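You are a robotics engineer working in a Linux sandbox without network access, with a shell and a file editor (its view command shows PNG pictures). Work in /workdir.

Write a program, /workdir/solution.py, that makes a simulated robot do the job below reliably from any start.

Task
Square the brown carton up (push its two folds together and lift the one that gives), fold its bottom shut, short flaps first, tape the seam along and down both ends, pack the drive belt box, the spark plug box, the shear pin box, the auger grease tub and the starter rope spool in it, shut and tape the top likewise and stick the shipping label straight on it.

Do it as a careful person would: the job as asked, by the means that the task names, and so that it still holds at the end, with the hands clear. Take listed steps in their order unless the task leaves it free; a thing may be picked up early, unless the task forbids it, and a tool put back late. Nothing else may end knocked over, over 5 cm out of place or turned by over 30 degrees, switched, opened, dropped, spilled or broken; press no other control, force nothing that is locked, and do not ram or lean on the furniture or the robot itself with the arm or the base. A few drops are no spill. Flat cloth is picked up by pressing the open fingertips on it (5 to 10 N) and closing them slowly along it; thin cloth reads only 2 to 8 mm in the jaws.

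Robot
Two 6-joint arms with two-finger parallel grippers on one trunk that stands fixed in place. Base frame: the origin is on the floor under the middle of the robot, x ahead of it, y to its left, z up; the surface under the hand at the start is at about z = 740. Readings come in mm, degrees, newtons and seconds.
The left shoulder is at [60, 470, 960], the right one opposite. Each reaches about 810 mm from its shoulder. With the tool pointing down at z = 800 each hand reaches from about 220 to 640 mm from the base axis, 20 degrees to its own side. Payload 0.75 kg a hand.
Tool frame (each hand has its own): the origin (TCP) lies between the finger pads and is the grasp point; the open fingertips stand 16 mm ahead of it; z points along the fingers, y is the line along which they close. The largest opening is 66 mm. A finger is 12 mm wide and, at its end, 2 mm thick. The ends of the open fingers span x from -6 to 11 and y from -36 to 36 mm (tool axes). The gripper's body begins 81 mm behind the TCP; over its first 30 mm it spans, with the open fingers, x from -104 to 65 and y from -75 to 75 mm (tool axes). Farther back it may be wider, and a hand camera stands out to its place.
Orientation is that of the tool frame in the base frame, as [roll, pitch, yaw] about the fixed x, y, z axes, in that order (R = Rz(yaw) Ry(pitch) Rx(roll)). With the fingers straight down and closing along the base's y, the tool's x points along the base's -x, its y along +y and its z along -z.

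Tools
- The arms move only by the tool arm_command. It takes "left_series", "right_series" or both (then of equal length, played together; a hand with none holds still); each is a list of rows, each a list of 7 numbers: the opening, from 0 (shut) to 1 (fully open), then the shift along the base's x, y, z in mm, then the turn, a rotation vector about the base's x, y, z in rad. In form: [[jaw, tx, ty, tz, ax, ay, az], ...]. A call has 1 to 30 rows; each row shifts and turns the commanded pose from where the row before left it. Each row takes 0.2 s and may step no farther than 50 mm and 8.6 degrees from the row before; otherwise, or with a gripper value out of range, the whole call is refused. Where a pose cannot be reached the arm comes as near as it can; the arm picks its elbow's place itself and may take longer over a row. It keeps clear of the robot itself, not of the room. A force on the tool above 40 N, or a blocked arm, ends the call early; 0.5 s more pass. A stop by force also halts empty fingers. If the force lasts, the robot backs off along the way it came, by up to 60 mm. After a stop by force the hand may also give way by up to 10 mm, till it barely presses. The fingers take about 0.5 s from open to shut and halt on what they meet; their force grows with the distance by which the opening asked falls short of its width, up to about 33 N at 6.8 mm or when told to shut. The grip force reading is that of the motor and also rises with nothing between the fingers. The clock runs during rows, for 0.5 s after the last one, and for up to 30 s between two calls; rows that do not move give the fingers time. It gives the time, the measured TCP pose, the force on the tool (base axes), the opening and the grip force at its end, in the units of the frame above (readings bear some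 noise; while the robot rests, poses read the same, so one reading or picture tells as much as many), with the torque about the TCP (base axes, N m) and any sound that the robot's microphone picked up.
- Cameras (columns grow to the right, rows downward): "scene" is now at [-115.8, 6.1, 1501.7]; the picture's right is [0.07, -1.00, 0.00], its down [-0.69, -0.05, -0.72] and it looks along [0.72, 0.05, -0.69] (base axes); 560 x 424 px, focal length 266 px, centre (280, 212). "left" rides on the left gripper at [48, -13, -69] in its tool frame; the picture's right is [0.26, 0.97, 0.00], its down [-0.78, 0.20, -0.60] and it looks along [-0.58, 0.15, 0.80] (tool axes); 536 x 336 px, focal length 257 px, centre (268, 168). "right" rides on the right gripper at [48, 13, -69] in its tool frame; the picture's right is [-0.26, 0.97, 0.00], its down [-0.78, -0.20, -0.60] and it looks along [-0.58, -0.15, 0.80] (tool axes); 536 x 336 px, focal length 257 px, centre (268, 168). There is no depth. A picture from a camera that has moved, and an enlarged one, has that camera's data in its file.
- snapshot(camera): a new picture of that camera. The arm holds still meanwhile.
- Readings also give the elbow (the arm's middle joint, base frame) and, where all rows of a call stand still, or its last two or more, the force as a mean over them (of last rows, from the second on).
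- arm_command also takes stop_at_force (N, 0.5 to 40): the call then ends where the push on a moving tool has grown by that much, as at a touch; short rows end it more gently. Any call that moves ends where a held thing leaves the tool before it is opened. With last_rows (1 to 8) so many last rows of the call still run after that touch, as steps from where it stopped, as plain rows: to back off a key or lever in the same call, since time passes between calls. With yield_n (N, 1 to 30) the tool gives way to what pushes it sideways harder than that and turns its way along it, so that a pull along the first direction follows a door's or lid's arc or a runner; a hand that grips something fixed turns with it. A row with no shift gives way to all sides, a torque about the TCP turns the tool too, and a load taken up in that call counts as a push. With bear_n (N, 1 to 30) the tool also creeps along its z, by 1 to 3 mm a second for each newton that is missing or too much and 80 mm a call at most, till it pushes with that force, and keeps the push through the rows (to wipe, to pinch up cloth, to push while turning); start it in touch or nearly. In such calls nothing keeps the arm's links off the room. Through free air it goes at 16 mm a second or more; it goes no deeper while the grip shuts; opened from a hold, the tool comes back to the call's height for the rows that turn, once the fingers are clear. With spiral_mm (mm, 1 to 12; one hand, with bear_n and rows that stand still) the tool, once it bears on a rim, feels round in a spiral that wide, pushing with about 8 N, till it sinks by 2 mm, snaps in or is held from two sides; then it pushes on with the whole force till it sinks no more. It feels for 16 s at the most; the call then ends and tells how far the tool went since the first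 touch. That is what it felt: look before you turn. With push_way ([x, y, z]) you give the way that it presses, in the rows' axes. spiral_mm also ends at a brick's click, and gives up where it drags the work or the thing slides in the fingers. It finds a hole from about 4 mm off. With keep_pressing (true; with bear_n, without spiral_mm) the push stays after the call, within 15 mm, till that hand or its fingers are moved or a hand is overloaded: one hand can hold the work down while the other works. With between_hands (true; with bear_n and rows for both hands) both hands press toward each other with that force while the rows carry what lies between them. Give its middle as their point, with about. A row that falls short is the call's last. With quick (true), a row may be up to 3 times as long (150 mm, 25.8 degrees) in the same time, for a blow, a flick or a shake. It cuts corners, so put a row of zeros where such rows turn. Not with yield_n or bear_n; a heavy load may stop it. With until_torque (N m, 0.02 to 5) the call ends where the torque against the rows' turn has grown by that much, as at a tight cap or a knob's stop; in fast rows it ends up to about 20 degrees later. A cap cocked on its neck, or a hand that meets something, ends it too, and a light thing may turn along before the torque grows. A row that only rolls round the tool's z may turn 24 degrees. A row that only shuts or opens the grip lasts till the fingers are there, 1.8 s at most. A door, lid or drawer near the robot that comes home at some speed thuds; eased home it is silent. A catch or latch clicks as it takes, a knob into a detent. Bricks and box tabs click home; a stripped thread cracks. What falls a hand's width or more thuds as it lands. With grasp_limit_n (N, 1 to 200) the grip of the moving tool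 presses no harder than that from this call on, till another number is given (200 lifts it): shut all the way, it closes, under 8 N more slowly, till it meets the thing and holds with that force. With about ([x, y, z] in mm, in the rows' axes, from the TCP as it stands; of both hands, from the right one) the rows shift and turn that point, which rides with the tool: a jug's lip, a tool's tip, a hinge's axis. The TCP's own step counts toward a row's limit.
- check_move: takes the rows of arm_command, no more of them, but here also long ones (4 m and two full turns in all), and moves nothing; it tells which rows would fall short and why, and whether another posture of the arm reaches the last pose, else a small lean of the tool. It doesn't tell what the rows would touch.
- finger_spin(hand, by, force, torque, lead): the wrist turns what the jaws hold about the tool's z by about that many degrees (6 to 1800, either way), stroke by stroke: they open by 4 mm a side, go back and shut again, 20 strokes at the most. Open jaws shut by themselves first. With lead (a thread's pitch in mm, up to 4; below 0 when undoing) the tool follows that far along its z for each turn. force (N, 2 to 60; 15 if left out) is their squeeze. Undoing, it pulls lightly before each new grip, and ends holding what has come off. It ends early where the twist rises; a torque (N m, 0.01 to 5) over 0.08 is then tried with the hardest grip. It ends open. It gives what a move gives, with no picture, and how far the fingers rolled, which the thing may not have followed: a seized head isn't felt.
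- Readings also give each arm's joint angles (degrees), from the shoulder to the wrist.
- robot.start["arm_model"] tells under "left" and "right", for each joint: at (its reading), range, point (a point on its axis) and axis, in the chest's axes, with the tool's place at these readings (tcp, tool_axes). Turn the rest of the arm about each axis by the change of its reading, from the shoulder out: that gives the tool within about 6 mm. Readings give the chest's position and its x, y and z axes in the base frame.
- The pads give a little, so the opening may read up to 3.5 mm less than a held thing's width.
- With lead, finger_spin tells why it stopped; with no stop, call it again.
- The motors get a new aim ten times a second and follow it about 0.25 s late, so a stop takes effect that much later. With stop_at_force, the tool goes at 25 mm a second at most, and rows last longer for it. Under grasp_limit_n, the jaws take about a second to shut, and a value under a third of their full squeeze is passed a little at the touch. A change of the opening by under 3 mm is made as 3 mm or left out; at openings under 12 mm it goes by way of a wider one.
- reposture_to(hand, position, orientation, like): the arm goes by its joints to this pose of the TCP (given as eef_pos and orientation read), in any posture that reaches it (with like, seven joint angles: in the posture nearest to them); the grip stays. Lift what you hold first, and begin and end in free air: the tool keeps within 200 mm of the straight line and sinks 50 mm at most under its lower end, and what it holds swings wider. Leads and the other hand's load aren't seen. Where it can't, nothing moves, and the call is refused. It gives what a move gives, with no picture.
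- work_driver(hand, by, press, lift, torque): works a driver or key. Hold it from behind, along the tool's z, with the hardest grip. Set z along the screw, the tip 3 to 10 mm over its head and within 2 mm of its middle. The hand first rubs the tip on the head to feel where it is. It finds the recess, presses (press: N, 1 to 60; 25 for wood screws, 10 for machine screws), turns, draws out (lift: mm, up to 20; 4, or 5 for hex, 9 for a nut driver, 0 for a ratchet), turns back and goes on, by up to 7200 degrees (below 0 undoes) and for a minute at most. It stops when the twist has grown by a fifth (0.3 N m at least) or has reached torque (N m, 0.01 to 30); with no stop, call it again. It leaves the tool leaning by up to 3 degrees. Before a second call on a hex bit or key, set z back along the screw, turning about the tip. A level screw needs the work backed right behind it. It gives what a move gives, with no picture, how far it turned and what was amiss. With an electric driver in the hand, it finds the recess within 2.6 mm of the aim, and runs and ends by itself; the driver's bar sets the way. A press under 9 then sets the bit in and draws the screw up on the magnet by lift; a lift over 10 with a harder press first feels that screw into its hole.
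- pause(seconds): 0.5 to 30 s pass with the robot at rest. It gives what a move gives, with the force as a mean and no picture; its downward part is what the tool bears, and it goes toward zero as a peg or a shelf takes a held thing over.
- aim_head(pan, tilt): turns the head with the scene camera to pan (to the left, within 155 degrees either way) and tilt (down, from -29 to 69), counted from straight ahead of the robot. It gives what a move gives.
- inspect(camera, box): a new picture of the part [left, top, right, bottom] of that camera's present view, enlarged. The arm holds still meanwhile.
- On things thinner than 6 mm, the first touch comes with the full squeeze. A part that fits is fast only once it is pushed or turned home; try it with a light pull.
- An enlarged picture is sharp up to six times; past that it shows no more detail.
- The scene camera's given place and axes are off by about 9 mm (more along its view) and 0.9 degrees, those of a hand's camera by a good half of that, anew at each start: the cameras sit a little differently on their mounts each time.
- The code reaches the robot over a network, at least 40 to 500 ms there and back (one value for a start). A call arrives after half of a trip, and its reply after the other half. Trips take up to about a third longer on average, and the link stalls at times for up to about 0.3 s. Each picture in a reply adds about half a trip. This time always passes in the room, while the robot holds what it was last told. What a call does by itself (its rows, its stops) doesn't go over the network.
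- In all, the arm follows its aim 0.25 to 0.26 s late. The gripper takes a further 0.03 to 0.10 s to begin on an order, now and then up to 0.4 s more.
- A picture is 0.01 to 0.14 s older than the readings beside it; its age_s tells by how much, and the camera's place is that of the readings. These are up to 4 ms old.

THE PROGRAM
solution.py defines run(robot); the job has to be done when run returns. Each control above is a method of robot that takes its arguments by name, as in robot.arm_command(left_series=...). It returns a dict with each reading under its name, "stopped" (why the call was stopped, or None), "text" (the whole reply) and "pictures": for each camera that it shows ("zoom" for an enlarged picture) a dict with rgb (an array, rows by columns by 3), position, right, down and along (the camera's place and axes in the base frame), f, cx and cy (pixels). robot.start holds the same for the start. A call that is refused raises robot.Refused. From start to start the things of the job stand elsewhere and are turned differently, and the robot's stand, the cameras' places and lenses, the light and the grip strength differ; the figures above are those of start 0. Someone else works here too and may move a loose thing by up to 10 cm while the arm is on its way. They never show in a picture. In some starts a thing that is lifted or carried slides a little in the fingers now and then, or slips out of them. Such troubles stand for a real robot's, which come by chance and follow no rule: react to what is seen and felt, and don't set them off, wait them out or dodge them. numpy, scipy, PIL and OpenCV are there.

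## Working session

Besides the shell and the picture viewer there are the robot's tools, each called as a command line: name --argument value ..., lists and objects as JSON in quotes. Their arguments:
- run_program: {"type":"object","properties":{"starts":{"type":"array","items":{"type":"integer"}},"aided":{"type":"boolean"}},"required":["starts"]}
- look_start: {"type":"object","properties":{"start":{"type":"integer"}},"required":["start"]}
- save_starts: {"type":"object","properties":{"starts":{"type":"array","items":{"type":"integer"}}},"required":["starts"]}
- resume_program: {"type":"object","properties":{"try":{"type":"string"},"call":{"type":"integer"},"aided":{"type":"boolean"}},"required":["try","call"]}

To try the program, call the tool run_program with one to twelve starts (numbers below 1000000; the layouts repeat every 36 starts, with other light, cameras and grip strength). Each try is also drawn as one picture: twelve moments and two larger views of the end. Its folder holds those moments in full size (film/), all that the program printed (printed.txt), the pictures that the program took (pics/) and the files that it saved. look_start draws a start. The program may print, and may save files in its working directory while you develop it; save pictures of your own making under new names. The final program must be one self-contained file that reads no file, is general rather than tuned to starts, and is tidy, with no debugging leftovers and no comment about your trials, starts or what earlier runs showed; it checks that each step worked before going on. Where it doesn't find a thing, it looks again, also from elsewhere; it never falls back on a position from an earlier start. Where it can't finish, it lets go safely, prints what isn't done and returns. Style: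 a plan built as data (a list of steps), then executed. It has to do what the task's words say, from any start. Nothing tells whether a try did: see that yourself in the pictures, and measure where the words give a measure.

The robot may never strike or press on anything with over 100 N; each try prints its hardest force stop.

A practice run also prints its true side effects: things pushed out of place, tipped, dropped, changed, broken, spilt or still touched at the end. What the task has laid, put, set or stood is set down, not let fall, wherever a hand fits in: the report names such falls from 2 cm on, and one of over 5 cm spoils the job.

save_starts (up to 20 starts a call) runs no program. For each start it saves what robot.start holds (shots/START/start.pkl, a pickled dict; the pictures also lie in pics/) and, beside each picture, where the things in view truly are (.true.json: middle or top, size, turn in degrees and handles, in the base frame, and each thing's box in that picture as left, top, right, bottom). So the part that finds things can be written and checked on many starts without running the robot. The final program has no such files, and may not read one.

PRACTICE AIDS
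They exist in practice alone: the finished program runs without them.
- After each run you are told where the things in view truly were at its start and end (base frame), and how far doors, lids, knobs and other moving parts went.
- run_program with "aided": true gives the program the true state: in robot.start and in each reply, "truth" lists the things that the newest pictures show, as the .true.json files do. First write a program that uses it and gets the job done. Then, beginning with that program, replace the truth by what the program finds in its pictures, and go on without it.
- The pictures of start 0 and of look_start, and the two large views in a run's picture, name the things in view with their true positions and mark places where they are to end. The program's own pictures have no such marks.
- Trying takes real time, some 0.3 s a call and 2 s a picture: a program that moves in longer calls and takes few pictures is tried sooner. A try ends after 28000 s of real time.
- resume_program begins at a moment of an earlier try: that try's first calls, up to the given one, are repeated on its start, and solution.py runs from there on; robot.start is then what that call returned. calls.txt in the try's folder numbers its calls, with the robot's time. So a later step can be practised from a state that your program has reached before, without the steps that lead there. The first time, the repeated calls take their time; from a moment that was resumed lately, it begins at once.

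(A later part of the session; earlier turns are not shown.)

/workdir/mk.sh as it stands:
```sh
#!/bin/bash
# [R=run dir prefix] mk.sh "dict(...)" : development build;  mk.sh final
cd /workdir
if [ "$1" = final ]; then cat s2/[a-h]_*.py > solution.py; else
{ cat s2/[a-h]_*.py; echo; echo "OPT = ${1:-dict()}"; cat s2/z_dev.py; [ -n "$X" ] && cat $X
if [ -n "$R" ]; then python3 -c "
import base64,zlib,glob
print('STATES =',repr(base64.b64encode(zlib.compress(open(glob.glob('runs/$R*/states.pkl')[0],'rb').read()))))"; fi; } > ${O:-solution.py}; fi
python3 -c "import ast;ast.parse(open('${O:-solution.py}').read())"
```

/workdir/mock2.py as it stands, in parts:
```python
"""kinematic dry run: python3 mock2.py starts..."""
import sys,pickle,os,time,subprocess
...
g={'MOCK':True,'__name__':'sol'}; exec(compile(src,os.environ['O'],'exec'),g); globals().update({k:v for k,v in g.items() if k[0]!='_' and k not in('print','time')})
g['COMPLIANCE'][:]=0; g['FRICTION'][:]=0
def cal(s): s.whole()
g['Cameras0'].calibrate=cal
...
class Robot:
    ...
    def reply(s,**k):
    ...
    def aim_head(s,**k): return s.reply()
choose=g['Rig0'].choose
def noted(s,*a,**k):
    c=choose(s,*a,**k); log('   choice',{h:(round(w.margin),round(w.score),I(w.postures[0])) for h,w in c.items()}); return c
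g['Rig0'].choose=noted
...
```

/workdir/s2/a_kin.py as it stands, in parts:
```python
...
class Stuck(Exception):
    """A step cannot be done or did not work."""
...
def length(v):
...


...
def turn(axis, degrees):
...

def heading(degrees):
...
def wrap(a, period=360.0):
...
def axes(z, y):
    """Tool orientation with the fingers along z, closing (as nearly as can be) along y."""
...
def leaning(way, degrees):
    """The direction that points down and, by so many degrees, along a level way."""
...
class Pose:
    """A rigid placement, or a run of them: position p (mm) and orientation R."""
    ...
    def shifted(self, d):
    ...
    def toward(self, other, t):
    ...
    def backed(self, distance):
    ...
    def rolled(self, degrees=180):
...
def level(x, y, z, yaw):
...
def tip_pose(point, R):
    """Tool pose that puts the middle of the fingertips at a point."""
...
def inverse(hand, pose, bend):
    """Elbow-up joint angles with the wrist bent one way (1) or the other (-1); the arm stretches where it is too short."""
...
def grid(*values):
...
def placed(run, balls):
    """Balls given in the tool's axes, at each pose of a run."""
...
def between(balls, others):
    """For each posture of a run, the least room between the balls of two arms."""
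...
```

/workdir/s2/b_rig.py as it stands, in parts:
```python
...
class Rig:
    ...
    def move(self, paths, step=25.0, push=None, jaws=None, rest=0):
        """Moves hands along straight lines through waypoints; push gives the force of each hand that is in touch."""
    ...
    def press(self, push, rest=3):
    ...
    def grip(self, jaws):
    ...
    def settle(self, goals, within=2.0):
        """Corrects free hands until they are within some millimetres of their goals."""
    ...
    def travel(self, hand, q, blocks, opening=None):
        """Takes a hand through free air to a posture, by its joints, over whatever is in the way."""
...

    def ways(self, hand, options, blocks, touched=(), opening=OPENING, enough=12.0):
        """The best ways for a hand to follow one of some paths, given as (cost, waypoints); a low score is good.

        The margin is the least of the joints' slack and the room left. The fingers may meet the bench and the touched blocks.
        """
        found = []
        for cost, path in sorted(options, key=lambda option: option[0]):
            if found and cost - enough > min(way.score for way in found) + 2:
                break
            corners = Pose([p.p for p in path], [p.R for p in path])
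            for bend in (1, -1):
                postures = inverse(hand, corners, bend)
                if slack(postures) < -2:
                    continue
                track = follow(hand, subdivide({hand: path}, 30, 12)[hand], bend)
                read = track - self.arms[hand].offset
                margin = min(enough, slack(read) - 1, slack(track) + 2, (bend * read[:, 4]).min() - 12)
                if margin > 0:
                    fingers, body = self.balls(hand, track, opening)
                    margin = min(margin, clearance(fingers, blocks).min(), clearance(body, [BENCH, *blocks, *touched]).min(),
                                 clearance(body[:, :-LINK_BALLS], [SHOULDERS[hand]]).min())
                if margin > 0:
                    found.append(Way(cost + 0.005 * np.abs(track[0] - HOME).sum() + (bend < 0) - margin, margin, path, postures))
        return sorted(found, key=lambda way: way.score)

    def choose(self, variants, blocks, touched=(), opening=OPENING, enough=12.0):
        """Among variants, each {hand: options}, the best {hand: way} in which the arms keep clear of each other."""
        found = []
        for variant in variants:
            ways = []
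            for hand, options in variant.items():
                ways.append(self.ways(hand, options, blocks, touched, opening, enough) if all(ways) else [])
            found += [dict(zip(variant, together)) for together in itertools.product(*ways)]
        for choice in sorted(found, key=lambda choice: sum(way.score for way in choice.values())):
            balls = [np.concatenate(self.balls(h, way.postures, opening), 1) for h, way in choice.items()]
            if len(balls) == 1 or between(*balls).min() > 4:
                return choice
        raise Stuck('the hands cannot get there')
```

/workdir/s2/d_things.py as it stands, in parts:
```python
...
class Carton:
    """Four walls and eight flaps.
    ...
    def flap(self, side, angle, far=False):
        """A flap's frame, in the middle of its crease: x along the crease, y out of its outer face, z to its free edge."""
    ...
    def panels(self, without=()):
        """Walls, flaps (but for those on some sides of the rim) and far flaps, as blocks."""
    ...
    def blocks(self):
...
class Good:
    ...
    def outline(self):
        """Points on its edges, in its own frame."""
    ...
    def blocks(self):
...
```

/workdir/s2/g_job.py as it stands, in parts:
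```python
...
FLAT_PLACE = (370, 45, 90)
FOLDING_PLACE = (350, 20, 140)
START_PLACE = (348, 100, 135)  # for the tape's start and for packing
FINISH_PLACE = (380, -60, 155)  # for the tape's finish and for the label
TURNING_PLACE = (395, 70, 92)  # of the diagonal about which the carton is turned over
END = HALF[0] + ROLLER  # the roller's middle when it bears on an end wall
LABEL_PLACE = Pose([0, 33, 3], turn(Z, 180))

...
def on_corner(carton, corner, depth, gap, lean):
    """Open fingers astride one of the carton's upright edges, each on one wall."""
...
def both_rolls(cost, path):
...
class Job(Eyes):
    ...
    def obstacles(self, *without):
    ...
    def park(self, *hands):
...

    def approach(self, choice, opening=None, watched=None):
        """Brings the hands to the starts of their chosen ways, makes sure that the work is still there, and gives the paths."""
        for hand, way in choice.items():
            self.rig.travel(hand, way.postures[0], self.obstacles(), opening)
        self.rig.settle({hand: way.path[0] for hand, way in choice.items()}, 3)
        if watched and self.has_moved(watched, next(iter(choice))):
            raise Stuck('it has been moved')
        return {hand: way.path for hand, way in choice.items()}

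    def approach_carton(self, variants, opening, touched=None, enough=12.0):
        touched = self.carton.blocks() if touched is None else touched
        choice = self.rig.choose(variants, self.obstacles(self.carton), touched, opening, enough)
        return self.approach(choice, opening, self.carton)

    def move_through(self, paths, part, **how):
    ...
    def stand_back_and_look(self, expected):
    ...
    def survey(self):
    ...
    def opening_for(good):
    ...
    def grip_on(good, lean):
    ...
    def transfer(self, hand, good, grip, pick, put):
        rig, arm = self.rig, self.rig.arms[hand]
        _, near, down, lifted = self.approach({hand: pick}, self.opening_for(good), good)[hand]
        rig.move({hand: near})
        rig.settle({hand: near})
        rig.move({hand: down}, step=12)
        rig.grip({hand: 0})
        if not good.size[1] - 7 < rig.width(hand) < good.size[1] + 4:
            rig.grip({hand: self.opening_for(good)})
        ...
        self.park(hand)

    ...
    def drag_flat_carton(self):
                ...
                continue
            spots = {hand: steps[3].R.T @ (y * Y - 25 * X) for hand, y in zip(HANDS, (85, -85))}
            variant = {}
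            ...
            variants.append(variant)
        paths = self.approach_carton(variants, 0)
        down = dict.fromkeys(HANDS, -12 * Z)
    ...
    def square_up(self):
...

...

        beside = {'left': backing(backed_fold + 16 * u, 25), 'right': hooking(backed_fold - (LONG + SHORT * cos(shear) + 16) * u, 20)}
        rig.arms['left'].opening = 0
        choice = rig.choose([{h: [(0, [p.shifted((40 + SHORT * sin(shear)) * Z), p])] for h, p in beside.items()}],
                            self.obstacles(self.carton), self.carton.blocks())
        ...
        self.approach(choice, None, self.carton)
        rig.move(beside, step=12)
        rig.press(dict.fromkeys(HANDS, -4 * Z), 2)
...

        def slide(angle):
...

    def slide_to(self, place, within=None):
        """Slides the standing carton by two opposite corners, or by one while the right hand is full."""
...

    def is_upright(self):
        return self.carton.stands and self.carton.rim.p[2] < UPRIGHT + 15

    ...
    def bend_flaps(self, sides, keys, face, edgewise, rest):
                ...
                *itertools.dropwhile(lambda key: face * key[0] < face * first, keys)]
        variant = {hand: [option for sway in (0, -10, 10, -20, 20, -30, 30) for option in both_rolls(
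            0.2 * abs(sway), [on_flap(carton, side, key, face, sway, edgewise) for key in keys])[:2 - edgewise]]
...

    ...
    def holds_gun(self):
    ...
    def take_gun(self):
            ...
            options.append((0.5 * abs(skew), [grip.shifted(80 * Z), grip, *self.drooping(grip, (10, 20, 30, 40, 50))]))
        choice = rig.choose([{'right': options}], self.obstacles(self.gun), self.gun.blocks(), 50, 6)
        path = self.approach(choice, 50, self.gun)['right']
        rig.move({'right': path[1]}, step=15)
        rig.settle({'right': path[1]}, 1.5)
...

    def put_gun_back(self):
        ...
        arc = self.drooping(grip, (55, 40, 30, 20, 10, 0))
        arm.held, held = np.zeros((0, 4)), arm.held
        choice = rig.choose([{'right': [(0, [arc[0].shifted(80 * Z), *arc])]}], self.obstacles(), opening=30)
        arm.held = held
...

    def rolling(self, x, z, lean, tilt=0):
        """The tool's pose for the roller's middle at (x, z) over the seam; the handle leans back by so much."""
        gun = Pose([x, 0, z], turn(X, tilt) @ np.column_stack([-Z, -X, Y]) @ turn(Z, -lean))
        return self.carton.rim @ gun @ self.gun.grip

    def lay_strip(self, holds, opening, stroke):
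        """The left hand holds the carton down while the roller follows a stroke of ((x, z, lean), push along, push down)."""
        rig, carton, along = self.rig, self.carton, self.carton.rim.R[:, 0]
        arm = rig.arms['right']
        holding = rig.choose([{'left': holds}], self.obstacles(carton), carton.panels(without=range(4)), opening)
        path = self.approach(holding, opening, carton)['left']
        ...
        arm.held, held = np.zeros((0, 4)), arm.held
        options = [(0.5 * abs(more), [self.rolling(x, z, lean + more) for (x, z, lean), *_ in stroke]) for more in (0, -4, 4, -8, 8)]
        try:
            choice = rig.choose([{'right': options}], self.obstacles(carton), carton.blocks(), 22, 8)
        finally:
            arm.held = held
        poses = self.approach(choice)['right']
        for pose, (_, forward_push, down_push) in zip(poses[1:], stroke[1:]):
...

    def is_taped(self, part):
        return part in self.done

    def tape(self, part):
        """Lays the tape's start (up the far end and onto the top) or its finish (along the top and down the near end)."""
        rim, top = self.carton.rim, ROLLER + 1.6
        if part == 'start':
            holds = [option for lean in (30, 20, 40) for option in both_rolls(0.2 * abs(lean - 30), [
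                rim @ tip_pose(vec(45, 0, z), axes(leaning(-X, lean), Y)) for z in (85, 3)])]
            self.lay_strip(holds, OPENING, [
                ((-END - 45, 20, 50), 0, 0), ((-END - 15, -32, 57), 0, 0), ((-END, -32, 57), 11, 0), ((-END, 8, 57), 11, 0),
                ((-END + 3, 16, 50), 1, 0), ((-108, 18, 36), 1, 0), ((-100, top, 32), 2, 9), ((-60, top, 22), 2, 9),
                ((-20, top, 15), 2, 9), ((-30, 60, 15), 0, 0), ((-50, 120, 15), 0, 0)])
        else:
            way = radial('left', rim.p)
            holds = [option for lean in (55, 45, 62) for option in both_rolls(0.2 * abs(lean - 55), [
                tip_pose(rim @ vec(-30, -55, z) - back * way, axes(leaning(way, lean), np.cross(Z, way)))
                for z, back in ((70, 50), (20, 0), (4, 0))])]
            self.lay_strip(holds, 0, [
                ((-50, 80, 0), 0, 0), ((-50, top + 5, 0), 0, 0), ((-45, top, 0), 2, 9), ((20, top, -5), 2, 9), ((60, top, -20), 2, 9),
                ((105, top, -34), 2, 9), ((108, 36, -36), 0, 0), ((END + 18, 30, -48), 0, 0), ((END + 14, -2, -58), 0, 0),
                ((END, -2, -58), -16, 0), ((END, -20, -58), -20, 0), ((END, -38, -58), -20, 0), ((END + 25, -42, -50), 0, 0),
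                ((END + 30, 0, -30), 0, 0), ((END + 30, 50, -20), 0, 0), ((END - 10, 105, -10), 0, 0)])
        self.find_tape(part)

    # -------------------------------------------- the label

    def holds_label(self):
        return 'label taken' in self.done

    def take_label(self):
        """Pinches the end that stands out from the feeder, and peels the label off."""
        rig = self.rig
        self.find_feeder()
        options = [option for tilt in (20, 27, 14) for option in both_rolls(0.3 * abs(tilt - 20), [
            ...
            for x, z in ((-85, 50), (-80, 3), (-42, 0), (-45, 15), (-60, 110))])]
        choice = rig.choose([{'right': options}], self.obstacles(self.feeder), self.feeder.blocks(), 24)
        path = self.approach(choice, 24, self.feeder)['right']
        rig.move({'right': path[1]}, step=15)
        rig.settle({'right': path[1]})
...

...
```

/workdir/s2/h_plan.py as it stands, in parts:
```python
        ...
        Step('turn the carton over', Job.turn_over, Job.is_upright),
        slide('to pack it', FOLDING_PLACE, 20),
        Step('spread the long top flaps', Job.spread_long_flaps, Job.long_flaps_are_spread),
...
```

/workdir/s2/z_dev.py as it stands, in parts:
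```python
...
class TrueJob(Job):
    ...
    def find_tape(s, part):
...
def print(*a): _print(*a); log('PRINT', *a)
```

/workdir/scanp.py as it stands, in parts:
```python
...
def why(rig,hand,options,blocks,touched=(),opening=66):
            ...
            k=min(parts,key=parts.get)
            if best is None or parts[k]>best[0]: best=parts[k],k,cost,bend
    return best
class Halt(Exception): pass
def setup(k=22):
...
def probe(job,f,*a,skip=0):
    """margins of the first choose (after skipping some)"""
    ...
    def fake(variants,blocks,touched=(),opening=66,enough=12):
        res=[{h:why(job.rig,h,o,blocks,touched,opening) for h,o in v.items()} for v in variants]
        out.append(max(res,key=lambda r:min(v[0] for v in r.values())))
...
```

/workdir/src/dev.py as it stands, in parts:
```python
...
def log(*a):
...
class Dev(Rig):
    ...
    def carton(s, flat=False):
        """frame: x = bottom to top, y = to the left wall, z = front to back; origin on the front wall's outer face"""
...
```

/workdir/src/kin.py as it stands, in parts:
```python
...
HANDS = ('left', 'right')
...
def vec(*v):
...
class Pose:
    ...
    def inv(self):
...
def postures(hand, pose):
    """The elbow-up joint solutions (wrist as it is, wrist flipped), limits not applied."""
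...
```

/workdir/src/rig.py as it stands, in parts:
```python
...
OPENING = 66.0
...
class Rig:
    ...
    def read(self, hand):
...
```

```bash
cd /workdir; sed -i 's/for sway in (0, -10, 10, -20, 20, -30, 30)/for sway in (0, -5, 5, -10, 10, -20, 20)/' s2/g_job.py; cat > sc1.py <<'EOF'
from scanp import *
job=setup()
for z in (ON_FLAPS,UPRIGHT):
  for place in ((340,-15,135),(340,-30,135),(350,-30,135),(350,-50,135),(340,-15,130),(340,-15,140),(355,0,140),(355,-30,130)):
    o=[]
    for f,fl in ((job.spread_long_flaps,[0]*4),(job.fold_short_flaps,[0,-17,0,-17]),(job.fold_long_flaps,[78,-17,78,-17])):
        job.carton=Carton(level(*place[:2],z,place[2]),90,fl,[0 if z>900 else 90]*4); o.append(probe(job,f))
    print(z,place,' | '.join(o))
def gun(on):
    job.gun.grip=GUN_GRIP if on else None
for z in (ON_FLAPS,UPRIGHT):
  for part,places in (('start',((348,100,135),(348,80,135),(335,100,135),(360,100,135),(348,120,135),(348,100,128),(348,100,142),(340,40,135),(340,-15,135))),('finish',((380,-60,155),(380,-30,155),(380,-90,155),(355,-60,155),(405,-60,155),(380,-60,145),(380,-60,165)))):
    for place in places:
        gun(1); job.carton=Carton(level(*place[:2],z,place[2]),90,[78,47,78,47],[0 if z>900 else 90]*4)
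        job.rig.q=None; job.rig.robot.q={h:HOME.copy() for h in HANDS}; job.rig.reply.update(job.rig.robot.reply())
        for a in job.rig.arms.values(): a.aim=None
        print(z,part,place,probe(job,job.tape,part,skip=1))
EOF
python3 sc1.py
```

```text
916.5 (340, -15, 135) l:43(q1@5/9,c4) r:23(q3@0/9,c4,-) | l:11(q5@11/19,c0) r:17(touched,c0) | l:33(touched,c4) r:26(sing,c4)
916.5 (340, -30, 135) l:41(q1@5/9,c4) r:24(q3@0/9,c4,-) | l:12(q5@11/19,c0) r:17(touched,c0) | l:33(touched,c4) r:25(sing,c4)
916.5 (350, -30, 135) l:40(q1@5/9,c4) r:23(q3@0/9,c4,-) | l:11(q5@11/19,c0) r:17(touched,c0) | l:32(q1@0/16,c4) r:24(sing,c4)
916.5 (350, -50, 135) l:36(q2@8/9,c4) r:23(q3@0/9,c4,-) | l:12(q5@11/19,c0) r:17(touched,c0) | l:29(q1@0/16,c4) r:23(sing,c4)
916.5 (340, -15, 130) l:39(q1@5/9,c4) r:27(q5@0/9,c4) | l:6(touched,c1) r:17(touched,c0) | l:30(q1@0/16,c4) r:32(sing,c4)
916.5 (340, -15, 140) l:47(q1@5/9,c4) r:22(q3@0/9,c4,-) | l:17(touched,c0) r:6(touched,c1) | l:35(q1@10/16,c2) r:21(sing,c4)
916.5 (355, 0, 140) l:46(q1@5/9,c4) r:22(q3@0/9,c4,-) | l:15(q5@11/19,c0) r:-4(touched,c2) | l:35(q1@10/16,c2) r:21(sing,c4)
916.5 (355, -30, 130) l:32(q2@8/9,c4) r:25(q5@0/9,c4) | l:6(touched,c1) r:17(touched,c0) | l:21(q2@0/16,c4) r:29(sing,c4)
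844.0 (340, -15, 135) l:39(q1@5/9,c4) r:29(q5@0/9,c4) | l:11(q5@11/19,c0) r:17(touched,c0) | l:30(q1@10/16,c4) r:22(sing,c4)
844.0 (340, -30, 135) l:37(q1@5/9,c4) r:30(q5@0/9,c4) | l:12(q5@11/19,c0) r:17(touched,c0) | l:28(q1@10/16,c4) r:21(sing,c4)
844.0 (350, -30, 135) l:36(q1@5/9,c4) r:28(q5@0/9,c4) | l:11(q5@11/19,c0) r:17(touched,c0) | l:27(q1@10/16,c4) r:20(sing,c4)
844.0 (350, -50, 135) l:33(q1@5/9,c4) r:28(q5@0/9,c4) | l:12(q5@11/19,c0) r:17(touched,c0) | l:25(q1@10/16,c4,-) r:19(sing,c4)
844.0 (340, -15, 130) l:35(q1@5/9,c4) r:34(q5@0/9,c4) | l:6(touched,c1) r:17(touched,c0) | l:27(q1@2/16,c4) r:22(body,c4,-)
844.0 (340, -15, 140) l:37(sing,c4) r:26(q3@0/9,c4,-) | l:17(touched,c0) r:17(touched,c0) | l:33(q1@10/16,c4,-) r:17(sing,c4)
844.0 (355, 0, 140) l:38(sing,c4) r:25(q3@0/9,c4,-) | l:15(q5@11/19,c0) r:14(q2@0/19,c0) | l:32(q1@10/16,c4) r:16(sing,c4)
844.0 (355, -30, 130) l:31(q1@5/9,c4) r:33(q5@0/9,c4) | l:6(touched,c1) r:17(touched,c0) | l:22(q1@0/16,c4) r:24(sing,c4,-)
916.5 start (348, 100, 135) l:32(sing,c2) r:-7(q2@21/24,c0)
916.5 start (348, 80, 135) l:33(sing,c2) r:-7(q2@22/24,c0)
916.5 start (335, 100, 135) l:32(sing,c2) r:-7(q2@21/24,c0)
916.5 start (360, 100, 135) l:32(sing,c2) r:-7(q2@20/24,c0)
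916.5 start (348, 120, 135) l:31(sing,c2) r:-7(q2@20/24,c0)
916.5 start (348, 100, 128) l:32(sing,c2) r:1(q2@22/23,c4)
916.5 start (348, 100, 142) l:33(sing,c2) r:-7(q2@0/24,c0)
916.5 start (340, 40, 135) l:36(sing,c2) r:19(q2@22/23,c4)
916.5 start (340, -15, 135) l:40(sing,c2) r:29(q1@3/24,c0)
916.5 finish (380, -60, 155) l:9(sing,c2) r:32(q2@0/38,c4)
916.5 finish (380, -30, 155) l:7(sing,c2) r:20(q2@37/38,c4)
916.5 finish (380, -90, 155) l:12(sing,c2) r:38(q1@25/38,c4)
916.5 finish (355, -60, 155) l:8(sing,c2) r:35(q1@25/38,c2)
916.5 finish (405, -60, 155) l:11(sing,c2) r:23(q2@0/38,c4)
916.5 finish (380, -60, 145) l:11(sing,c2) r:25(q2@19/37,c4)
916.5 finish (380, -60, 165) l:8(sing,c2) r:25(q2@0/38,c4)
844.0 start (348, 100, 135) l:19(sing,c2) r:16(q2@23/24,c0)
844.0 start (348, 80, 135) l:20(sing,c2) r:21(q1@3/24,c2)
844.0 start (335, 100, 135) l:18(sing,c2) r:19(q1@3/24,c0)
844.0 start (360, 100, 135) l:19(sing,c2) r:10(q1@3/24,c2)
844.0 start (348, 120, 135) l:17(sing,c2) r:9(q2@23/24,c2)
844.0 start (348, 100, 128) l:18(sing,c2) r:27(q1@3/24,c0)
844.0 start (348, 100, 142) l:20(sing,c2) r:-7(q2@0/24,c2)
844.0 start (340, 40, 135) l:23(sing,c2) r:28(q1@3/24,c4)
844.0 start (340, -15, 135) l:29(sing,c2) r:29(sing,c4)
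844.0 finish (380, -60, 155) l:5(sing,c1) r:30(sing,c4)
844.0 finish (380, -30, 155) l:7(sing,c1) r:32(sing,c4)
844.0 finish (380, -90, 155) l:3(sing,c1) r:28(sing,c4)
844.0 finish (355, -60, 155) l:6(sing,c1) r:29(sing,c4)
844.0 finish (405, -60, 155) l:4(sing,c1) r:30(sing,c4)
844.0 finish (380, -60, 145) l:4(sing,c1) r:27(q1@21/37,c4)
844.0 finish (380, -60, 165) l:6(sing,c1) r:26(sing,c2)
```

```bash
cd /workdir; python3 - <<'EOF'
s=open('s2/g_job.py').read()
a=s.index("        arm.held, held = np.zeros((0, 4)), arm.held\n        options = [(0.5 * abs(more)"); b=s.index("        poses = self.approach(choice)['right']")
s=s[:a]+"""        options = [(0.5 * abs(more), [self.rolling(x, z, lean + more) for (x, z, lean), *_ in stroke]) for more in (0, -4, 4, -8, 8)]
        choice = rig.choose([{'right': options}], [BENCH, *self.obstacles(carton)], carton.blocks(), 22, 8)
"""+s[b:]
s=s.replace("        arm = rig.arms['right']\n        holding","        holding")
open('s2/g_job.py','w').write(s)
EOF
cat > sc1.py <<'EOF'
from scanp import *
job=setup(); job.gun.grip=GUN_GRIP; job.rig.arms['right'].held=placed(GUN_GRIP.inv(),GUN_BALLS)
for z in (ON_FLAPS,UPRIGHT):
  for part in ('start','finish'):
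    for m in (125,135,145,155):
      o=[]
      for x,y in ((345,60),(345,20),(345,-20),(345,-60),(380,-20),(380,-60)):
        job.carton=Carton(level(x,y,z,m),90,[78,47,78,47],[0 if z>900 else 90]*4)
        job.rig.robot.q={h:HOME.copy() for h in HANDS}; job.rig.reply.update(job.rig.robot.reply())
        for a in job.rig.arms.values(): a.aim=None
        o.append(probe(job,job.tape,part,skip=1).split('r:')[-1].replace(',c',' '))
      print(z,part,m,' | '.join(o))
EOF
python3 sc1.py
```

```text
916.5 start 125 30(q2@22/23 4) | 27(fing 0) | 34(fing 2) | 39(sing 4) | 26(q2@23/24 2) | 34(fing 2)
916.5 start 135 5(q2@22/23 4) | 21(q1@3/23 4) | 27(fing 0) | 35(q2@23/24 4) | 15(q2@0/24 2) | 23(q2@23/24 4)
916.5 start 145 -7(q2@0/24 0) | -7(q2@0/24 0) | -7(q2@0/24 0) | -7(q2@0/24 0) | -7(q2@0/24 0) | -7(q2@0/24 0)
916.5 start 155 -7(q2@0/24 0) | -7(q2@0/24 0) | -7(q2@0/24 0) | -7(q2@0/24 0) | -7(q2@0/24 0) | -7(q2@0/24 0)
916.5 finish 125 -7(q2@8/38 0) | -7(q2@10/38 0) | -7(q2@12/38 0) | -7(q2@14/38 0) | -7(q2@11/38 0) | -7(q2@14/38 0)
916.5 finish 135 -7(q2@0/38 0) | -7(q2@11/38 0) | -7(q2@14/38 0) | -7(q2@16/38 0) | -7(q2@14/38 0) | -7(q2@16/38 0)
916.5 finish 145 -7(q2@0/38 0) | -7(q2@14/38 0) | -7(q2@17/38 0) | 21(fing 4) | -7(q2@17/38 0) | 25(q2@19/37 4)
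916.5 finish 155 -7(q2@0/38 0) | -7(q2@0/38 0) | 20(q2@37/38 0) | 21(fing 2) | 13(q2@37/38 4) | 32(q2@0/38 4)
844.0 start 125 11(fing 4) | -14(fing 2) | -26(fing 4) | -31(fing 4) | -31(fing 4) | -31(fing 4)
844.0 start 135 26(q1@3/24 4) | 4(fing 4) | -25(fing 2,-) | -31(fing 4) | -25(fing 2,-) | -31(fing 4)
844.0 start 145 -7(q2@0/24 2) | -7(q2@0/24 0) | 2(fing 4) | -26(fing 4) | -7(q2@0/24 2) | -22(fing 4)
844.0 start 155 -7(q2@0/24 2) | -7(q2@0/24 2) | -7(q2@0/24 2) | -7(q2@0/24 2) | -7(q2@0/24 2) | -8(fing 4)
844.0 finish 125 -7(q2@10/38 0) | -7(q2@12/38 0) | l:-3(sing 2) x:-99(the hands cannot get there 0,-) | -7(q2@15/38 0) | -7(q2@13/38 0) | -7(q2@15/38 0)
844.0 finish 135 -13(fing 4) | l:-0(sing 0) x:-99(the hands cannot get there 0,-) | l:-2(sing 0) x:-99(the hands cannot get there 0,-) | l:-0(sing 2) x:-99(the hands cannot get there 0,-) | l:-2(sing 2) x:-99(the hands cannot get there 0,-) | -7(q2@18/38 0)
844.0 finish 145 -19(fing 0) | -21(fing 4) | -25(fing 4) | -25(fing 4) | 0(fing 4) | 0(fing 4)
844.0 finish 155 -26(fing 4) | -26(fing 4) | -26(fing 4) | -26(fing 4) | -3(fing 4) | -3(fing 4)
```

```bash
cd /workdir; python3 - <<'EOF'
s=open('s2/b_rig.py').read()
s=s.replace("def ways(self, hand, options, blocks, touched=(), opening=OPENING, enough=12.0):","def ways(self, hand, options, blocks, touched, opening, enough, breadth=0):")
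s=s.replace("min(way.score for way in found) + 2:","min(way.score for way in found) + breadth:")
a=s.index("    def choose")
s=s[:a]+'''    def choose(self, variants, blocks, touched, openings, enough=12.0):
        """Among variants, each {hand: options}, the best {hand: way} in which the arms keep clear of each other."""
        found = []
        for variant in variants:
            ways = []
            for hand, options in variant.items():
                ways.append(self.ways(hand, options, blocks, touched, openings[hand], enough, 8 * (len(variant) - 1)) if all(ways) else [])
            found += [(sum(way.score for way in together), dict(zip(variant, together))) for together in itertools.product(*ways)]
        best = np.inf, None
        for score, choice in sorted(found, key=lambda pair: pair[0]):
            if score - enough >= best[0]:
                break
            steps = np.arange(max(len(way.path) for way in choice.values()))
            balls = [np.concatenate(self.balls(h, way.postures.take(steps, 0, mode='clip'), openings[h]), 1) for h, way in choice.items()]
            gap = min(enough, between(*balls).min() - 3) if len(balls) == 2 else enough
            if gap > 0 and score - gap < best[0]:
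                best = score - gap, choice
        if best[1] is None:
            raise Stuck('the hands cannot get there')
        return best[1]
'''
open('s2/b_rig.py','w').write(s)

s=open('s2/g_job.py').read()
s=s.replace("FOLDING_PLACE = (350, 20, 140)","FOLDING_PLACE = (348, -25, 136)").replace("START_PLACE = (348, 100, 135)  # for the tape's start and for packing","PACKING_PLACE = (350, 60, 136)\nSTART_PLACE = (348, 95, 131)  # for the tape's start").replace("FINISH_PLACE = (380, -60, 155)","FINISH_PLACE = (392, -62, 155)")
s=s.replace('''    def approach_carton(self, variants, opening, touched=None, enough=12.0):
        touched = self.carton.blocks() if touched is None else touched
        choice = self.rig.choose(variants, self.obstacles(self.carton), touched, opening, enough)
        return self.approach(choice, opening, self.carton)
''','''    def approach_to(self, thing, variants, openings, touched=None, enough=12.0):
        """Chooses how the hands will work on a thing, and approaches it."""
        openings = openings if isinstance(openings, dict) else dict.fromkeys(HANDS, openings)
        choice = self.rig.choose(variants, self.obstacles(thing), thing.blocks() if touched is None else touched, openings, enough)
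        return self.approach(choice, openings, thing)
''')
s=s.replace("def approach(self, choice, opening=None, watched=None):","def approach(self, choice, openings=None, watched=None):").replace("self.obstacles(), opening)\n        self.rig.settle","self.obstacles(), openings and openings[hand])\n        self.rig.settle")
s=s.replace("self.approach_carton(","self.approach_to(self.carton, ")
s=s.replace("self.approach({hand: pick}, self.opening_for(good), good)","self.approach({hand: pick}, {hand: self.opening_for(good)}, good)")
a=s.index("        rig.arms['left'].opening = 0\n"); b=s.index("        rig.move(beside, step=12)")
s=s[:a]+"""        above = (40 + SHORT * sin(shear)) * Z
        self.approach_to(self.carton, [{h: [(0, [p.shifted(above), p])] for h, p in beside.items()}], {'left': 0, 'right': OPENING})
"""+s[b:]
s=s.replace("""        choice = rig.choose([{'right': options}], self.obstacles(self.gun), self.gun.blocks(), 50, 6)
        path = self.approach(choice, 50, self.gun)['right']
""","""        path = self.approach_to(self.gun, [{'right': options}], 50, enough=6)['right']
""")
s=s.replace("""        arm.held, held = np.zeros((0, 4)), arm.held
        choice = rig.choose([{'right': [(0, [arc[0].shifted(80 * Z), *arc])]}], self.obstacles(), opening=30)
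        arm.held = held
        self.approach(choice)
""","""        rig.travel('right', inverse('right', arc[0].shifted(80 * Z), 1), self.obstacles())
""")
s=s.replace("""        choice = rig.choose([{'right': options}], self.obstacles(self.feeder), self.feeder.blocks(), 24)
        path = self.approach(choice, 24, self.feeder)['right']
""","""        path = self.approach_to(self.feeder, [{'right': options}], 24)['right']
""")
s=s.replace("""        arm.held, held = np.zeros((0, 4)), arm.held
        choice = rig.choose([{'right': [(0, path)]}], self.obstacles(self.carton), self.carton.blocks(), 12)
        arm.held = held
        self.approach(choice, None, self.carton)
""","""        self.approach_to(self.carton, [{'right': [(0, path)]}], 0)
""")
a=s.index("    def lay_strip"); b=s.index("    # -------------------------------------------- the label")
s=s[:a]+'''    def is_taped(self, part):
        return part in self.done

    def tape(self, part):
        """The left hand holds the carton down while the right rolls on the tape's start or its finish."""
        rig, carton, stroke = self.rig, self.carton, STROKES[part]
        rim, along = carton.rim, carton.rim.R[:, 0]
        if part == 'start':
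            holds = [(0.2 * abs(lean - 30), [rim @ tip_pose(vec(45, 0, z), axes(leaning(-X, lean), Y)) for z in (85, 3)])
                     for lean in (30, 20, 40)]
        else:
            holds = [(0.1 * abs(lean - 50), [(rim @ tip_pose(vec(-30, -55, z), axes(leaning(heading(way), lean), heading(way + 90)))).backed(back)
                                             for z, back in ((45, 50), (20, 0), (4, 0))])
                     for lean in (50, 38, 62) for way in (145, 125, 105, 90)]
        rolls = [(0.5 * abs(more), [self.rolling(x, z, lean + more) for x, z, lean, *_ in stroke]) for more in (0, -4, 4, -8, 8)]
        openings = {'left': OPENING if part == 'start' else 0, 'right': 0}
        choice = rig.choose([{'left': [option for hold in holds for option in both_rolls(*hold)], 'right': rolls}],
                            self.obstacles(carton), carton.panels(without=range(4)), openings, 10)
        hold = self.approach({'left': choice['left']}, openings, carton)['left']
        rig.move({'left': hold[1:]}, step=10)
        rig.press({'left': -20 * Z})
        carton.flaps[:] = 90
        poses = self.approach({'right': choice['right']})['right']
        for pose, (*_, ahead, down) in zip(poses[1:], stroke[1:]):
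            if ahead or down:
                rig.move({'right': pose}, step=5, push={'right': ahead * along - down * Z}, rest=1)
            else:
                rig.move({'right': pose}, step=12)
        self.park('right')
        rig.move({'left': hold[-2::-1]}, step=15)
        self.stand_back_and_look(carton)
        self.find_tape(part)

'''+s[b:]
s=s.replace("""LABEL_PLACE = Pose""","""TOP = ROLLER + BOARD / 2

# The roller's strokes: its middle (x, z) over the seam, how far the handle leans back, and its push (N) ahead and down.
STROKES = {
    'start': [(-END - 45, 20, 50, 0, 0), (-END - 15, -32, 57, 0, 0), (-END, -32, 57, 11, 0), (-END, 8, 57, 11, 0),
              (-END + 3, 16, 50, 1, 0), (-108, 18, 36, 1, 0), (-100, TOP, 32, 2, 9), (-60, TOP, 22, 2, 9),
              (-20, TOP, 15, 2, 9), (-30, 50, 20, 0, 0), (-70, 90, 35, 0, 0)],
    'finish': [(-50, 70, 0, 0, 0), (-50, TOP + 5, 0, 0, 0), (-45, TOP, 0, 2, 9), (20, TOP, -5, 2, 9), (60, TOP, -20, 2, 9),
               (105, TOP, -34, 2, 9), (108, 36, -36, 0, 0), (END + 18, 30, -48, 0, 0), (END + 14, -2, -58, 0, 0),
               (END, -2, -58, -16, 0), (END, -20, -58, -20, 0), (END, -38, -58, -20, 0), (END + 20, -40, -50, 0, 0),
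               (END + 25, 0, -35, 0, 0), (END + 25, 50, -25, 0, 0), (END - 10, 90, -20, 0, 0)]}
LABEL_PLACE = Pose""")
s=s.replace('''    def rolling(self, x, z, lean, tilt=0):''','''    def rolling(self, x, z, lean):''').replace("turn(X, tilt) @ np.column_stack","np.column_stack")
a=s.index("            spots = {hand: steps[3]"); b=s.index("        paths = self.approach_to(self.carton, variants, 0)")
s=s[:a]+'''            variant = {hand: [] for hand in HANDS}
            for (hand, side), lean, closing in itertools.product(zip(HANDS, (1, -1)), (15, 30), (X, Y)):
                spot = steps[3].R.T @ vec(-25, 85 * side, 0)
                path = [tip_pose(step @ spot, axes(leaning(-side * Y, lean), closing)) for step in steps]
                variant[hand] += both_rolls(30 * (1 - share) + 0.1 * lean, [path[0].shifted(40 * Z), *path, path[-1].shifted(40 * Z)])
            variants.append(variant)
'''+s[b:]
open('s2/g_job.py','w').write(s)
s=open('s2/h_plan.py').read()
s=s.replace("slide('to pack it', FOLDING_PLACE, 20)","slide('to pack it', PACKING_PLACE, 24)")
open('s2/h_plan.py','w').write(s)
s=open('scanp.py').read()
s=s.replace("why(job.rig,h,o,blocks,touched,opening)","why(job.rig,h,o,blocks,touched,opening[h])")
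open('scanp.py','w').write(s)
s=open('mock2.py').read()
s=s.replace("""    c=choose(s,*a,**k); log(""","""    try: c=choose(s,*a,**k)
    except Stuck:
        for v in a[0]: log('   why',{h:why(s,h,o,a[1],a[2],a[3][h]) for h,o in v.items()})
        raise
    log(""")
w=open('scanp.py').read(); w=w[w.index('def why'):w.index('class Halt')].replace("best=parts[k],k,cost,bend","best=round(float(parts[k]),1),k,cost,bend")
s=s.replace("choose=g['Rig0'].choose\n",w+"choose=g['Rig0'].choose\n")
open('mock2.py','w').write(s)
EOF
export OMP_NUM_THREADS=1; python3 mock2.py 22; grep -v "^  #" /tmp/mock/22/log.txt | cut -c1-200 | tail -50
```

```text
-- 22
Trouble as I slide the carton into reach to pack it: the hands cannot get there.
Trouble as I slide the carton into reach to pack it: the hands cannot get there.
Trouble as I slide the carton into reach to pack it: the hands cannot get there.
Trouble as I slide the carton into reach to pack it: the hands cannot get there.
Trouble as I slide the carton into reach to pack it: the hands cannot get there.
NOT DONE slide the carton into reach to pack it
   sim 492 real 14
== 10 take the tape gun #119 t269 real 6
   choice {'right': (5, 1, '5 -2 137 0 45 -167')}
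== 11 tape the bottom from one end #125 t287 real 6
   choice {'left': (10, -9, '54 -6 110 -4 45 7'), 'right': (10, -9, '15 35 61 61 68 -23')}
== 12 slide the carton into reach to finish taping its bottom #144 t331 real 7
   choice {'left': (12, -3, '6 8 131 69 65 46')}
== 13 tape the bottom to the other end #150 t349 real 7
   choice {'left': (10, -9, '40 22 84 47 42 -67'), 'right': (10, -9, '37 24 41 18 80 -26')}
== 14 put the tape gun back #174 t405 real 7
== 15 turn the carton over #181 t426 real 7
   choice {'left': (10, -8, '58 10 140 -2 -38 1'), 'right': (12, -9, '14 42 68 -133 -89 65')}
== 16 slide the carton into reach to pack it #210 t492 real 8
   why {'left': (-7.0, 'q2@0/17', np.float64(2.3000000000000003), 1), 'right': (-0.9, 'fing', np.float64(2.3000000000000003), 1)}
   why {'left': (-12.8, 'fing', np.float64(2.3000000000000003), 1), 'right': (-7.0, 'q2@9/17', np.float64(2.3000000000000003), 1)}
   why {'left': (-7.0, 'q2@0/17', np.float64(9.8), 1), 'right': (-0.9, 'fing', np.float64(9.8), 1)}
   why {'left': (-8.5, 'fing', np.float64(9.8), 1), 'right': (-7.0, 'q2@10/17', np.float64(9.8), 1)}
   why {'left': (-7.0, 'q2@0/13', np.float64(16.05), 1), 'right': (-0.9, 'fing', np.float64(16.05), 1)}
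   why {'left': (4.5, 'sing', np.float64(16.05), 1), 'right': (-7.0, 'q2@11/13', np.float64(14.950000000000003), 1)}
PRINT Trouble as I slide the carton into reach to pack it: the hands cannot get there.
   why {'left': (-7.0, 'q2@0/17', np.float64(2.3000000000000003), 1), 'right': (-0.9, 'fing', np.float64(2.3000000000000003), 1)}
   why {'left': (-12.8, 'fing', np.float64(2.3000000000000003), 1), 'right': (-7.0, 'q2@9/17', np.float64(2.3000000000000003), 1)}
   why {'left': (-7.0, 'q2@0/17', np.float64(9.8), 1), 'right': (-0.9, 'fing', np.float64(9.8), 1)}
   why {'left': (-8.5, 'fing', np.float64(9.8), 1), 'right': (-7.0, 'q2@10/17', np.float64(9.8), 1)}
   why {'left': (-7.0, 'q2@0/13', np.float64(16.05), 1), 'right': (-0.9, 'fing', np.float64(16.05), 1)}
   why {'left': (4.5, 'sing', np.float64(16.05), 1), 'right': (-7.0, 'q2@11/13', np.float64(14.950000000000003), 1)}
PRINT Trouble as I slide the carton into reach to pack it: the hands cannot get there.
   why {'left': (-7.0, 'q2@0/17', np.float64(2.3000000000000003), 1), 'right': (-0.9, 'fing', np.float64(2.3000000000000003), 1)}
   why {'left': (-12.8, 'fing', np.float64(2.3000000000000003), 1), 'right': (-7.0, 'q2@9/17', np.float64(2.3000000000000003), 1)}
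   why {'left': (-7.0, 'q2@0/17', np.float64(9.8), 1), 'right': (-0.9, 'fing', np.float64(9.8), 1)}
   why {'left': (-8.5, 'fing', np.float64(9.8), 1), 'right': (-7.0, 'q2@10/17', np.float64(9.8), 1)}
   why {'left': (-7.0, 'q2@0/13', np.float64(16.05), 1), 'right': (-0.9, 'fing', np.float64(16.05), 1)}
   why {'left': (4.5, 'sing', np.float64(16.05), 1), 'right': (-7.0, 'q2@11/13', np.float64(14.950000000000003), 1)}
PRINT Trouble as I slide the carton into reach to pack it: the hands cannot get there.
   why {'left': (-7.0, 'q2@0/17', np.float64(2.3000000000000003), 1), 'right': (-0.9, 'fing', np.float64(2.3000000000000003), 1)}
   why {'left': (-12.8, 'fing', np.float64(2.3000000000000003), 1), 'right': (-7.0, 'q2@9/17', np.float64(2.3000000000000003), 1)}
   why {'left': (-7.0, 'q2@0/17', np.float64(9.8), 1), 'right': (-0.9, 'fing', np.float64(9.8), 1)}
   why {'left': (-8.5, 'fing', np.float64(9.8), 1), 'right': (-7.0, 'q2@10/17', np.float64(9.8), 1)}
   why {'left': (-7.0, 'q2@0/13', np.float64(16.05), 1), 'right': (-0.9, 'fing', np.float64(16.05), 1)}
   why {'left': (4.5, 'sing', np.float64(16.05), 1), 'right': (-7.0, 'q2@11/13', np.float64(14.950000000000003), 1)}
PRINT Trouble as I slide the carton into reach to pack it: the hands cannot get there.
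   why {'left': (-7.0, 'q2@0/17', np.float64(2.3000000000000003), 1), 'right': (-0.9, 'fing', np.float64(2.3000000000000003), 1)}
   why {'left': (-12.8, 'fing', np.float64(2.3000000000000003), 1), 'right': (-7.0, 'q2@9/17', np.float64(2.3000000000000003), 1)}
   why {'left': (-7.0, 'q2@0/17', np.float64(9.8), 1), 'right': (-0.9, 'fing', np.float64(9.8), 1)}
   why {'left': (-8.5, 'fing', np.float64(9.8), 1), 'right': (-7.0, 'q2@10/17', np.float64(9.8), 1)}
   why {'left': (-7.0, 'q2@0/13', np.float64(16.05), 1), 'right': (-0.9, 'fing', np.float64(16.05), 1)}
   why {'left': (4.5, 'sing', np.float64(16.05), 1), 'right': (-7.0, 'q2@11/13', np.float64(14.950000000000003), 1)}
PRINT Trouble as I slide the carton into reach to pack it: the hands cannot get there.
PRINT NOT DONE slide the carton into reach to pack it
NOT DONE
end #215 t492 real 14/tmp/mock_10146.py:325: UserWarning: Gimbal lock detected. Setting third angle to zero since it is not possible to uniquely determine all angles.
  reply = getattr(self.robot, name)(**arguments)
```

```bash
cd /workdir; python3 - <<'EOF'
s=open('s2/g_job.py').read()
a=s.index("    def slide_to"); b=s.index("    def is_upright")
s=s[:a]+'''    def slide_to(self, place, _within):
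        goal = level(*place[:2], self.carton.rim.p[2], place[2])
        if np.abs(self.carton.flaps[list(SHORT_SIDES)]).max() < 20:
            self.lead_by_flap(goal)
        else:
            self.push_by_corners(goal)

    def lead_by_flap(self, goal):
        """One hand pinches a standing short flap and leads the carton over the bench."""
        rig, carton = self.rig, self.carton
        variants = []
        for hand, side, share in itertools.product(HANDS, SHORT_SIDES, (1, 0.5)):
            flaps = [carton.at(carton.rim.toward(goal, t)).flap(side, carton.flaps[side]) for t in np.linspace(0, share, 7)]
            options = []
            for lean in (0, -20, 20):
                path = [flap @ tip_pose(45 * Z, axes(leaning(X, lean), Y)) for flap in flaps]
                options += both_rolls(30 * (1 - share) + 0.2 * abs(lean), [path[0].shifted(60 * Z), *path, path[-1].shifted(60 * Z)])
            variants.append({hand: options})
        (hand, path), = self.approach_to(carton, variants, 50).items()
        rig.move({hand: path[1]}, step=15)
        rig.grip({hand: 0})
        rig.move({hand: path[2:-1]}, step=15)
        rig.settle({hand: path[-2]})
        rig.grip({hand: 30})
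        rig.move({hand: path[-1]})
        self.stand_back_and_look(carton.at(path[-2] @ path[1].inv() @ carton.rim))

    def push_by_corners(self, goal):
        """Both hands take two opposite corners between their fingers; with the gun in the right, the left pushes one alone."""
        carton, alone = self.carton, self.holds_gun()
        depth = 65 if carton.rim.p[2] > UPRIGHT + 30 else 45
        shift, spin = goal.p - carton.rim.p, np.radians(wrap(goal.yaw - carton.rim.yaw))
        variants = []
        for share, corner in itertools.product((1, 0.6), grid((-1, 1), (-1, 1))):
            steps = [carton.at(carton.rim.toward(goal, t)) for t in np.linspace(0, share, 5)]
            lever = steps[2].rim.R @ vec(*(HALF * corner), 0)
            wobble = alone * abs(np.cross(lever, shift)[2] - 105 ** 2 * spin) / (length(shift) + 1)
            if lever @ (shift if alone else -Y) > 0 or wobble > 70:
                continue
            variants.append({hand: [option for lean in (45, 33, 22, 58) for option in both_rolls(
                25 * (1 - share) + 0.1 * abs(lean - 45) + 0.3 * wobble,
                [on_corner(carton, own, depth - 50, 55, lean), on_corner(carton, own, depth, 25, lean),
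                 *(on_corner(step, own, depth, 0, lean) for step in steps),
                 on_corner(steps[-1], own, depth, 25, lean), on_corner(steps[-1], own, depth - 50, 55, lean)])]
                for hand, own in zip(HANDS, [corner] if alone else [corner, -corner])})
        paths = self.approach_to(carton, variants, OPENING, touched=[])
        self.move_through(paths, 1, step=20)
        self.rig.settle({hand: path[1] for hand, path in paths.items()})
        self.move_through(paths, slice(2, -2), step=10)
        self.move_through(paths, slice(-2, None), step=20)
        self.stand_back_and_look(carton.at(paths['left'][-3] @ paths['left'][2].inv() @ carton.rim))

'''+s[b:]
open('s2/g_job.py','w').write(s)
s=open('mock2.py').read()
s=s.replace("for v in a[0]: log('   why',{h:why(s,h,o,a[1],a[2],a[3][h]) for h,o in v.items()})","log('   why',sorted([[why(s,h,o,a[1],a[2],a[3][h])[:2] for h,o in v.items()] for v in a[0]],key=lambda r:-min(r)[0])[:3])")
s=s.replace("def cal(s)","g['PLAN'][:]=[p._replace(tries=p.tries if p.tries>5 else 2 if p.tries==5 else 1) for p in g['PLAN']]\nimport warnings; warnings.simplefilter('ignore')\ndef cal(s)")
open('mock2.py','w').write(s)
EOF
cat > sc1.py <<'EOF'
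from scanp import *
os.chdir('/workdir'); r=Robot(22); os.chdir('/tmp/mock/s'); job=TrueJob(r); job.survey(); goods=job.goods; job.goods=[]
for place in ((350,60,136),(338,20,136),(345,20,136),(345,0,136),(348,-25,136)):
    job.carton=Carton(level(*place[:2],UPRIGHT,place[2]),90,[0,-17,0,-17],[90]*4); rim=job.carton.rim; print(place)
    for good in goods:
        x,y=good.slot; sway=16*np.sign(y); low=Pose(0*Z,turn(X,sway))@good.outline(); slot=rim@Pose([x,y,FLOOR+2-low[:,2].min()-rim.p[2]],turn(X,sway)); o=[]
        for lean in (0,-15,15,-27,27,-35,35):
            G=job.grip_on(good,lean)
            b=why(job.rig,'left',[(0,[(t@G).shifted(185*Z),t@G]) for t in (slot,slot.rolled())],job.obstacles(job.carton),job.carton.blocks(),good.size[1]+10); o.append(f'{lean}:{b[0]:.0f}{b[1][:2]}')
        print('  ',good.name[:8],' '.join(o))
EOF
python3 sc1.py
```

```text
(350, 60, 136)
   drive be 0:4to -15:7to 15:-4to -27:2to 27:2to -35:-4to 35:-3to
   spark pl 0:-2to -15:7to 15:-5to -27:2to 27:2to -35:-3si 35:-3si
   shear pi 0:-5to -15:7to 15:-2to -27:2to 27:2to -35:-4q4 35:-4q4
   auger gr 0:9to -15:-4to 15:5to -27:-9to 27:-4q5 -35:-15to 35:-15to
   starter  0:-5to -15:-3to 15:-11to -27:2to 27:-10to -35:-3to 35:-6q5
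(338, 20, 136)
   drive be 0:-7q2 -15:7to 15:-4to -27:2to 27:2to -35:-4to 35:-3to
   spark pl 0:-7q2 -15:7to 15:-5to -27:2to 27:2to -35:-3to 35:-3to
   shear pi 0:-5to -15:7to 15:-2to -27:-2q4 27:-2q4 -35:-18q4 35:-13bo
   auger gr 0:9to -15:-4to 15:5to -27:-10to 27:-7q2 -35:-12q1 35:-12q1
   starter  0:-5to -15:-3to 15:-11to -27:2to 27:-10to -35:-3to 35:-3to
(345, 20, 136)
   drive be 0:-7q2 -15:7to 15:-4to -27:2to 27:2to -35:-4to 35:-3to
   spark pl 0:-7q2 -15:7to 15:-5to -27:2to 27:2to -35:-3to 35:-3to
   shear pi 0:-5to -15:7to 15:-2to -27:-4q4 27:-4q4 -35:-12bo 35:-9to
   auger gr 0:9to -15:-4to 15:5to -27:-11to 27:-10q1 -35:-12q1 35:-12q1
   starter  0:-5to -15:-3to 15:-11to -27:2to 27:-10to -35:-3q4 35:-3q4
(345, 0, 136)
   drive be 0:-7q2 -15:7to 15:-4to -27:2to 27:2to -35:-4to 35:-3to
   spark pl 0:-7q2 -15:6q3 15:-5to -27:2to 27:2to -35:-3to 35:-3to
   shear pi 0:-5to -15:7to 15:-2to -27:-12q4 27:-12q4 -35:-12bo 35:-9to
   auger gr 0:9to -15:-7q2 15:5to -27:-10q1 27:-10q1 -35:-12q1 35:-12q1
   starter  0:-5to -15:-3to 15:-11to -27:2to 27:-10to -35:-10q4 35:-10q4
(348, -25, 136)
   drive be 0:-9q1 -15:7to 15:-4to -27:2to 27:2to -35:-4to 35:-3to
   spark pl 0:-9q1 -15:6q3 15:-5to -27:2to 27:2to -35:-3to 35:-3to
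   shear pi 0:-5to -15:-4q2 15:-4q2 -27:-11q4 27:-11q4 -35:-9to 35:-9to
   auger gr 0:9to -15:-7q2 15:5to -27:-10q1 27:-10q1 -35:-12q1 35:-12q1
   starter  0:-5to -15:-3to 15:-11to -27:-7q2 27:-10to -35:-12q1 35:-12q1
```

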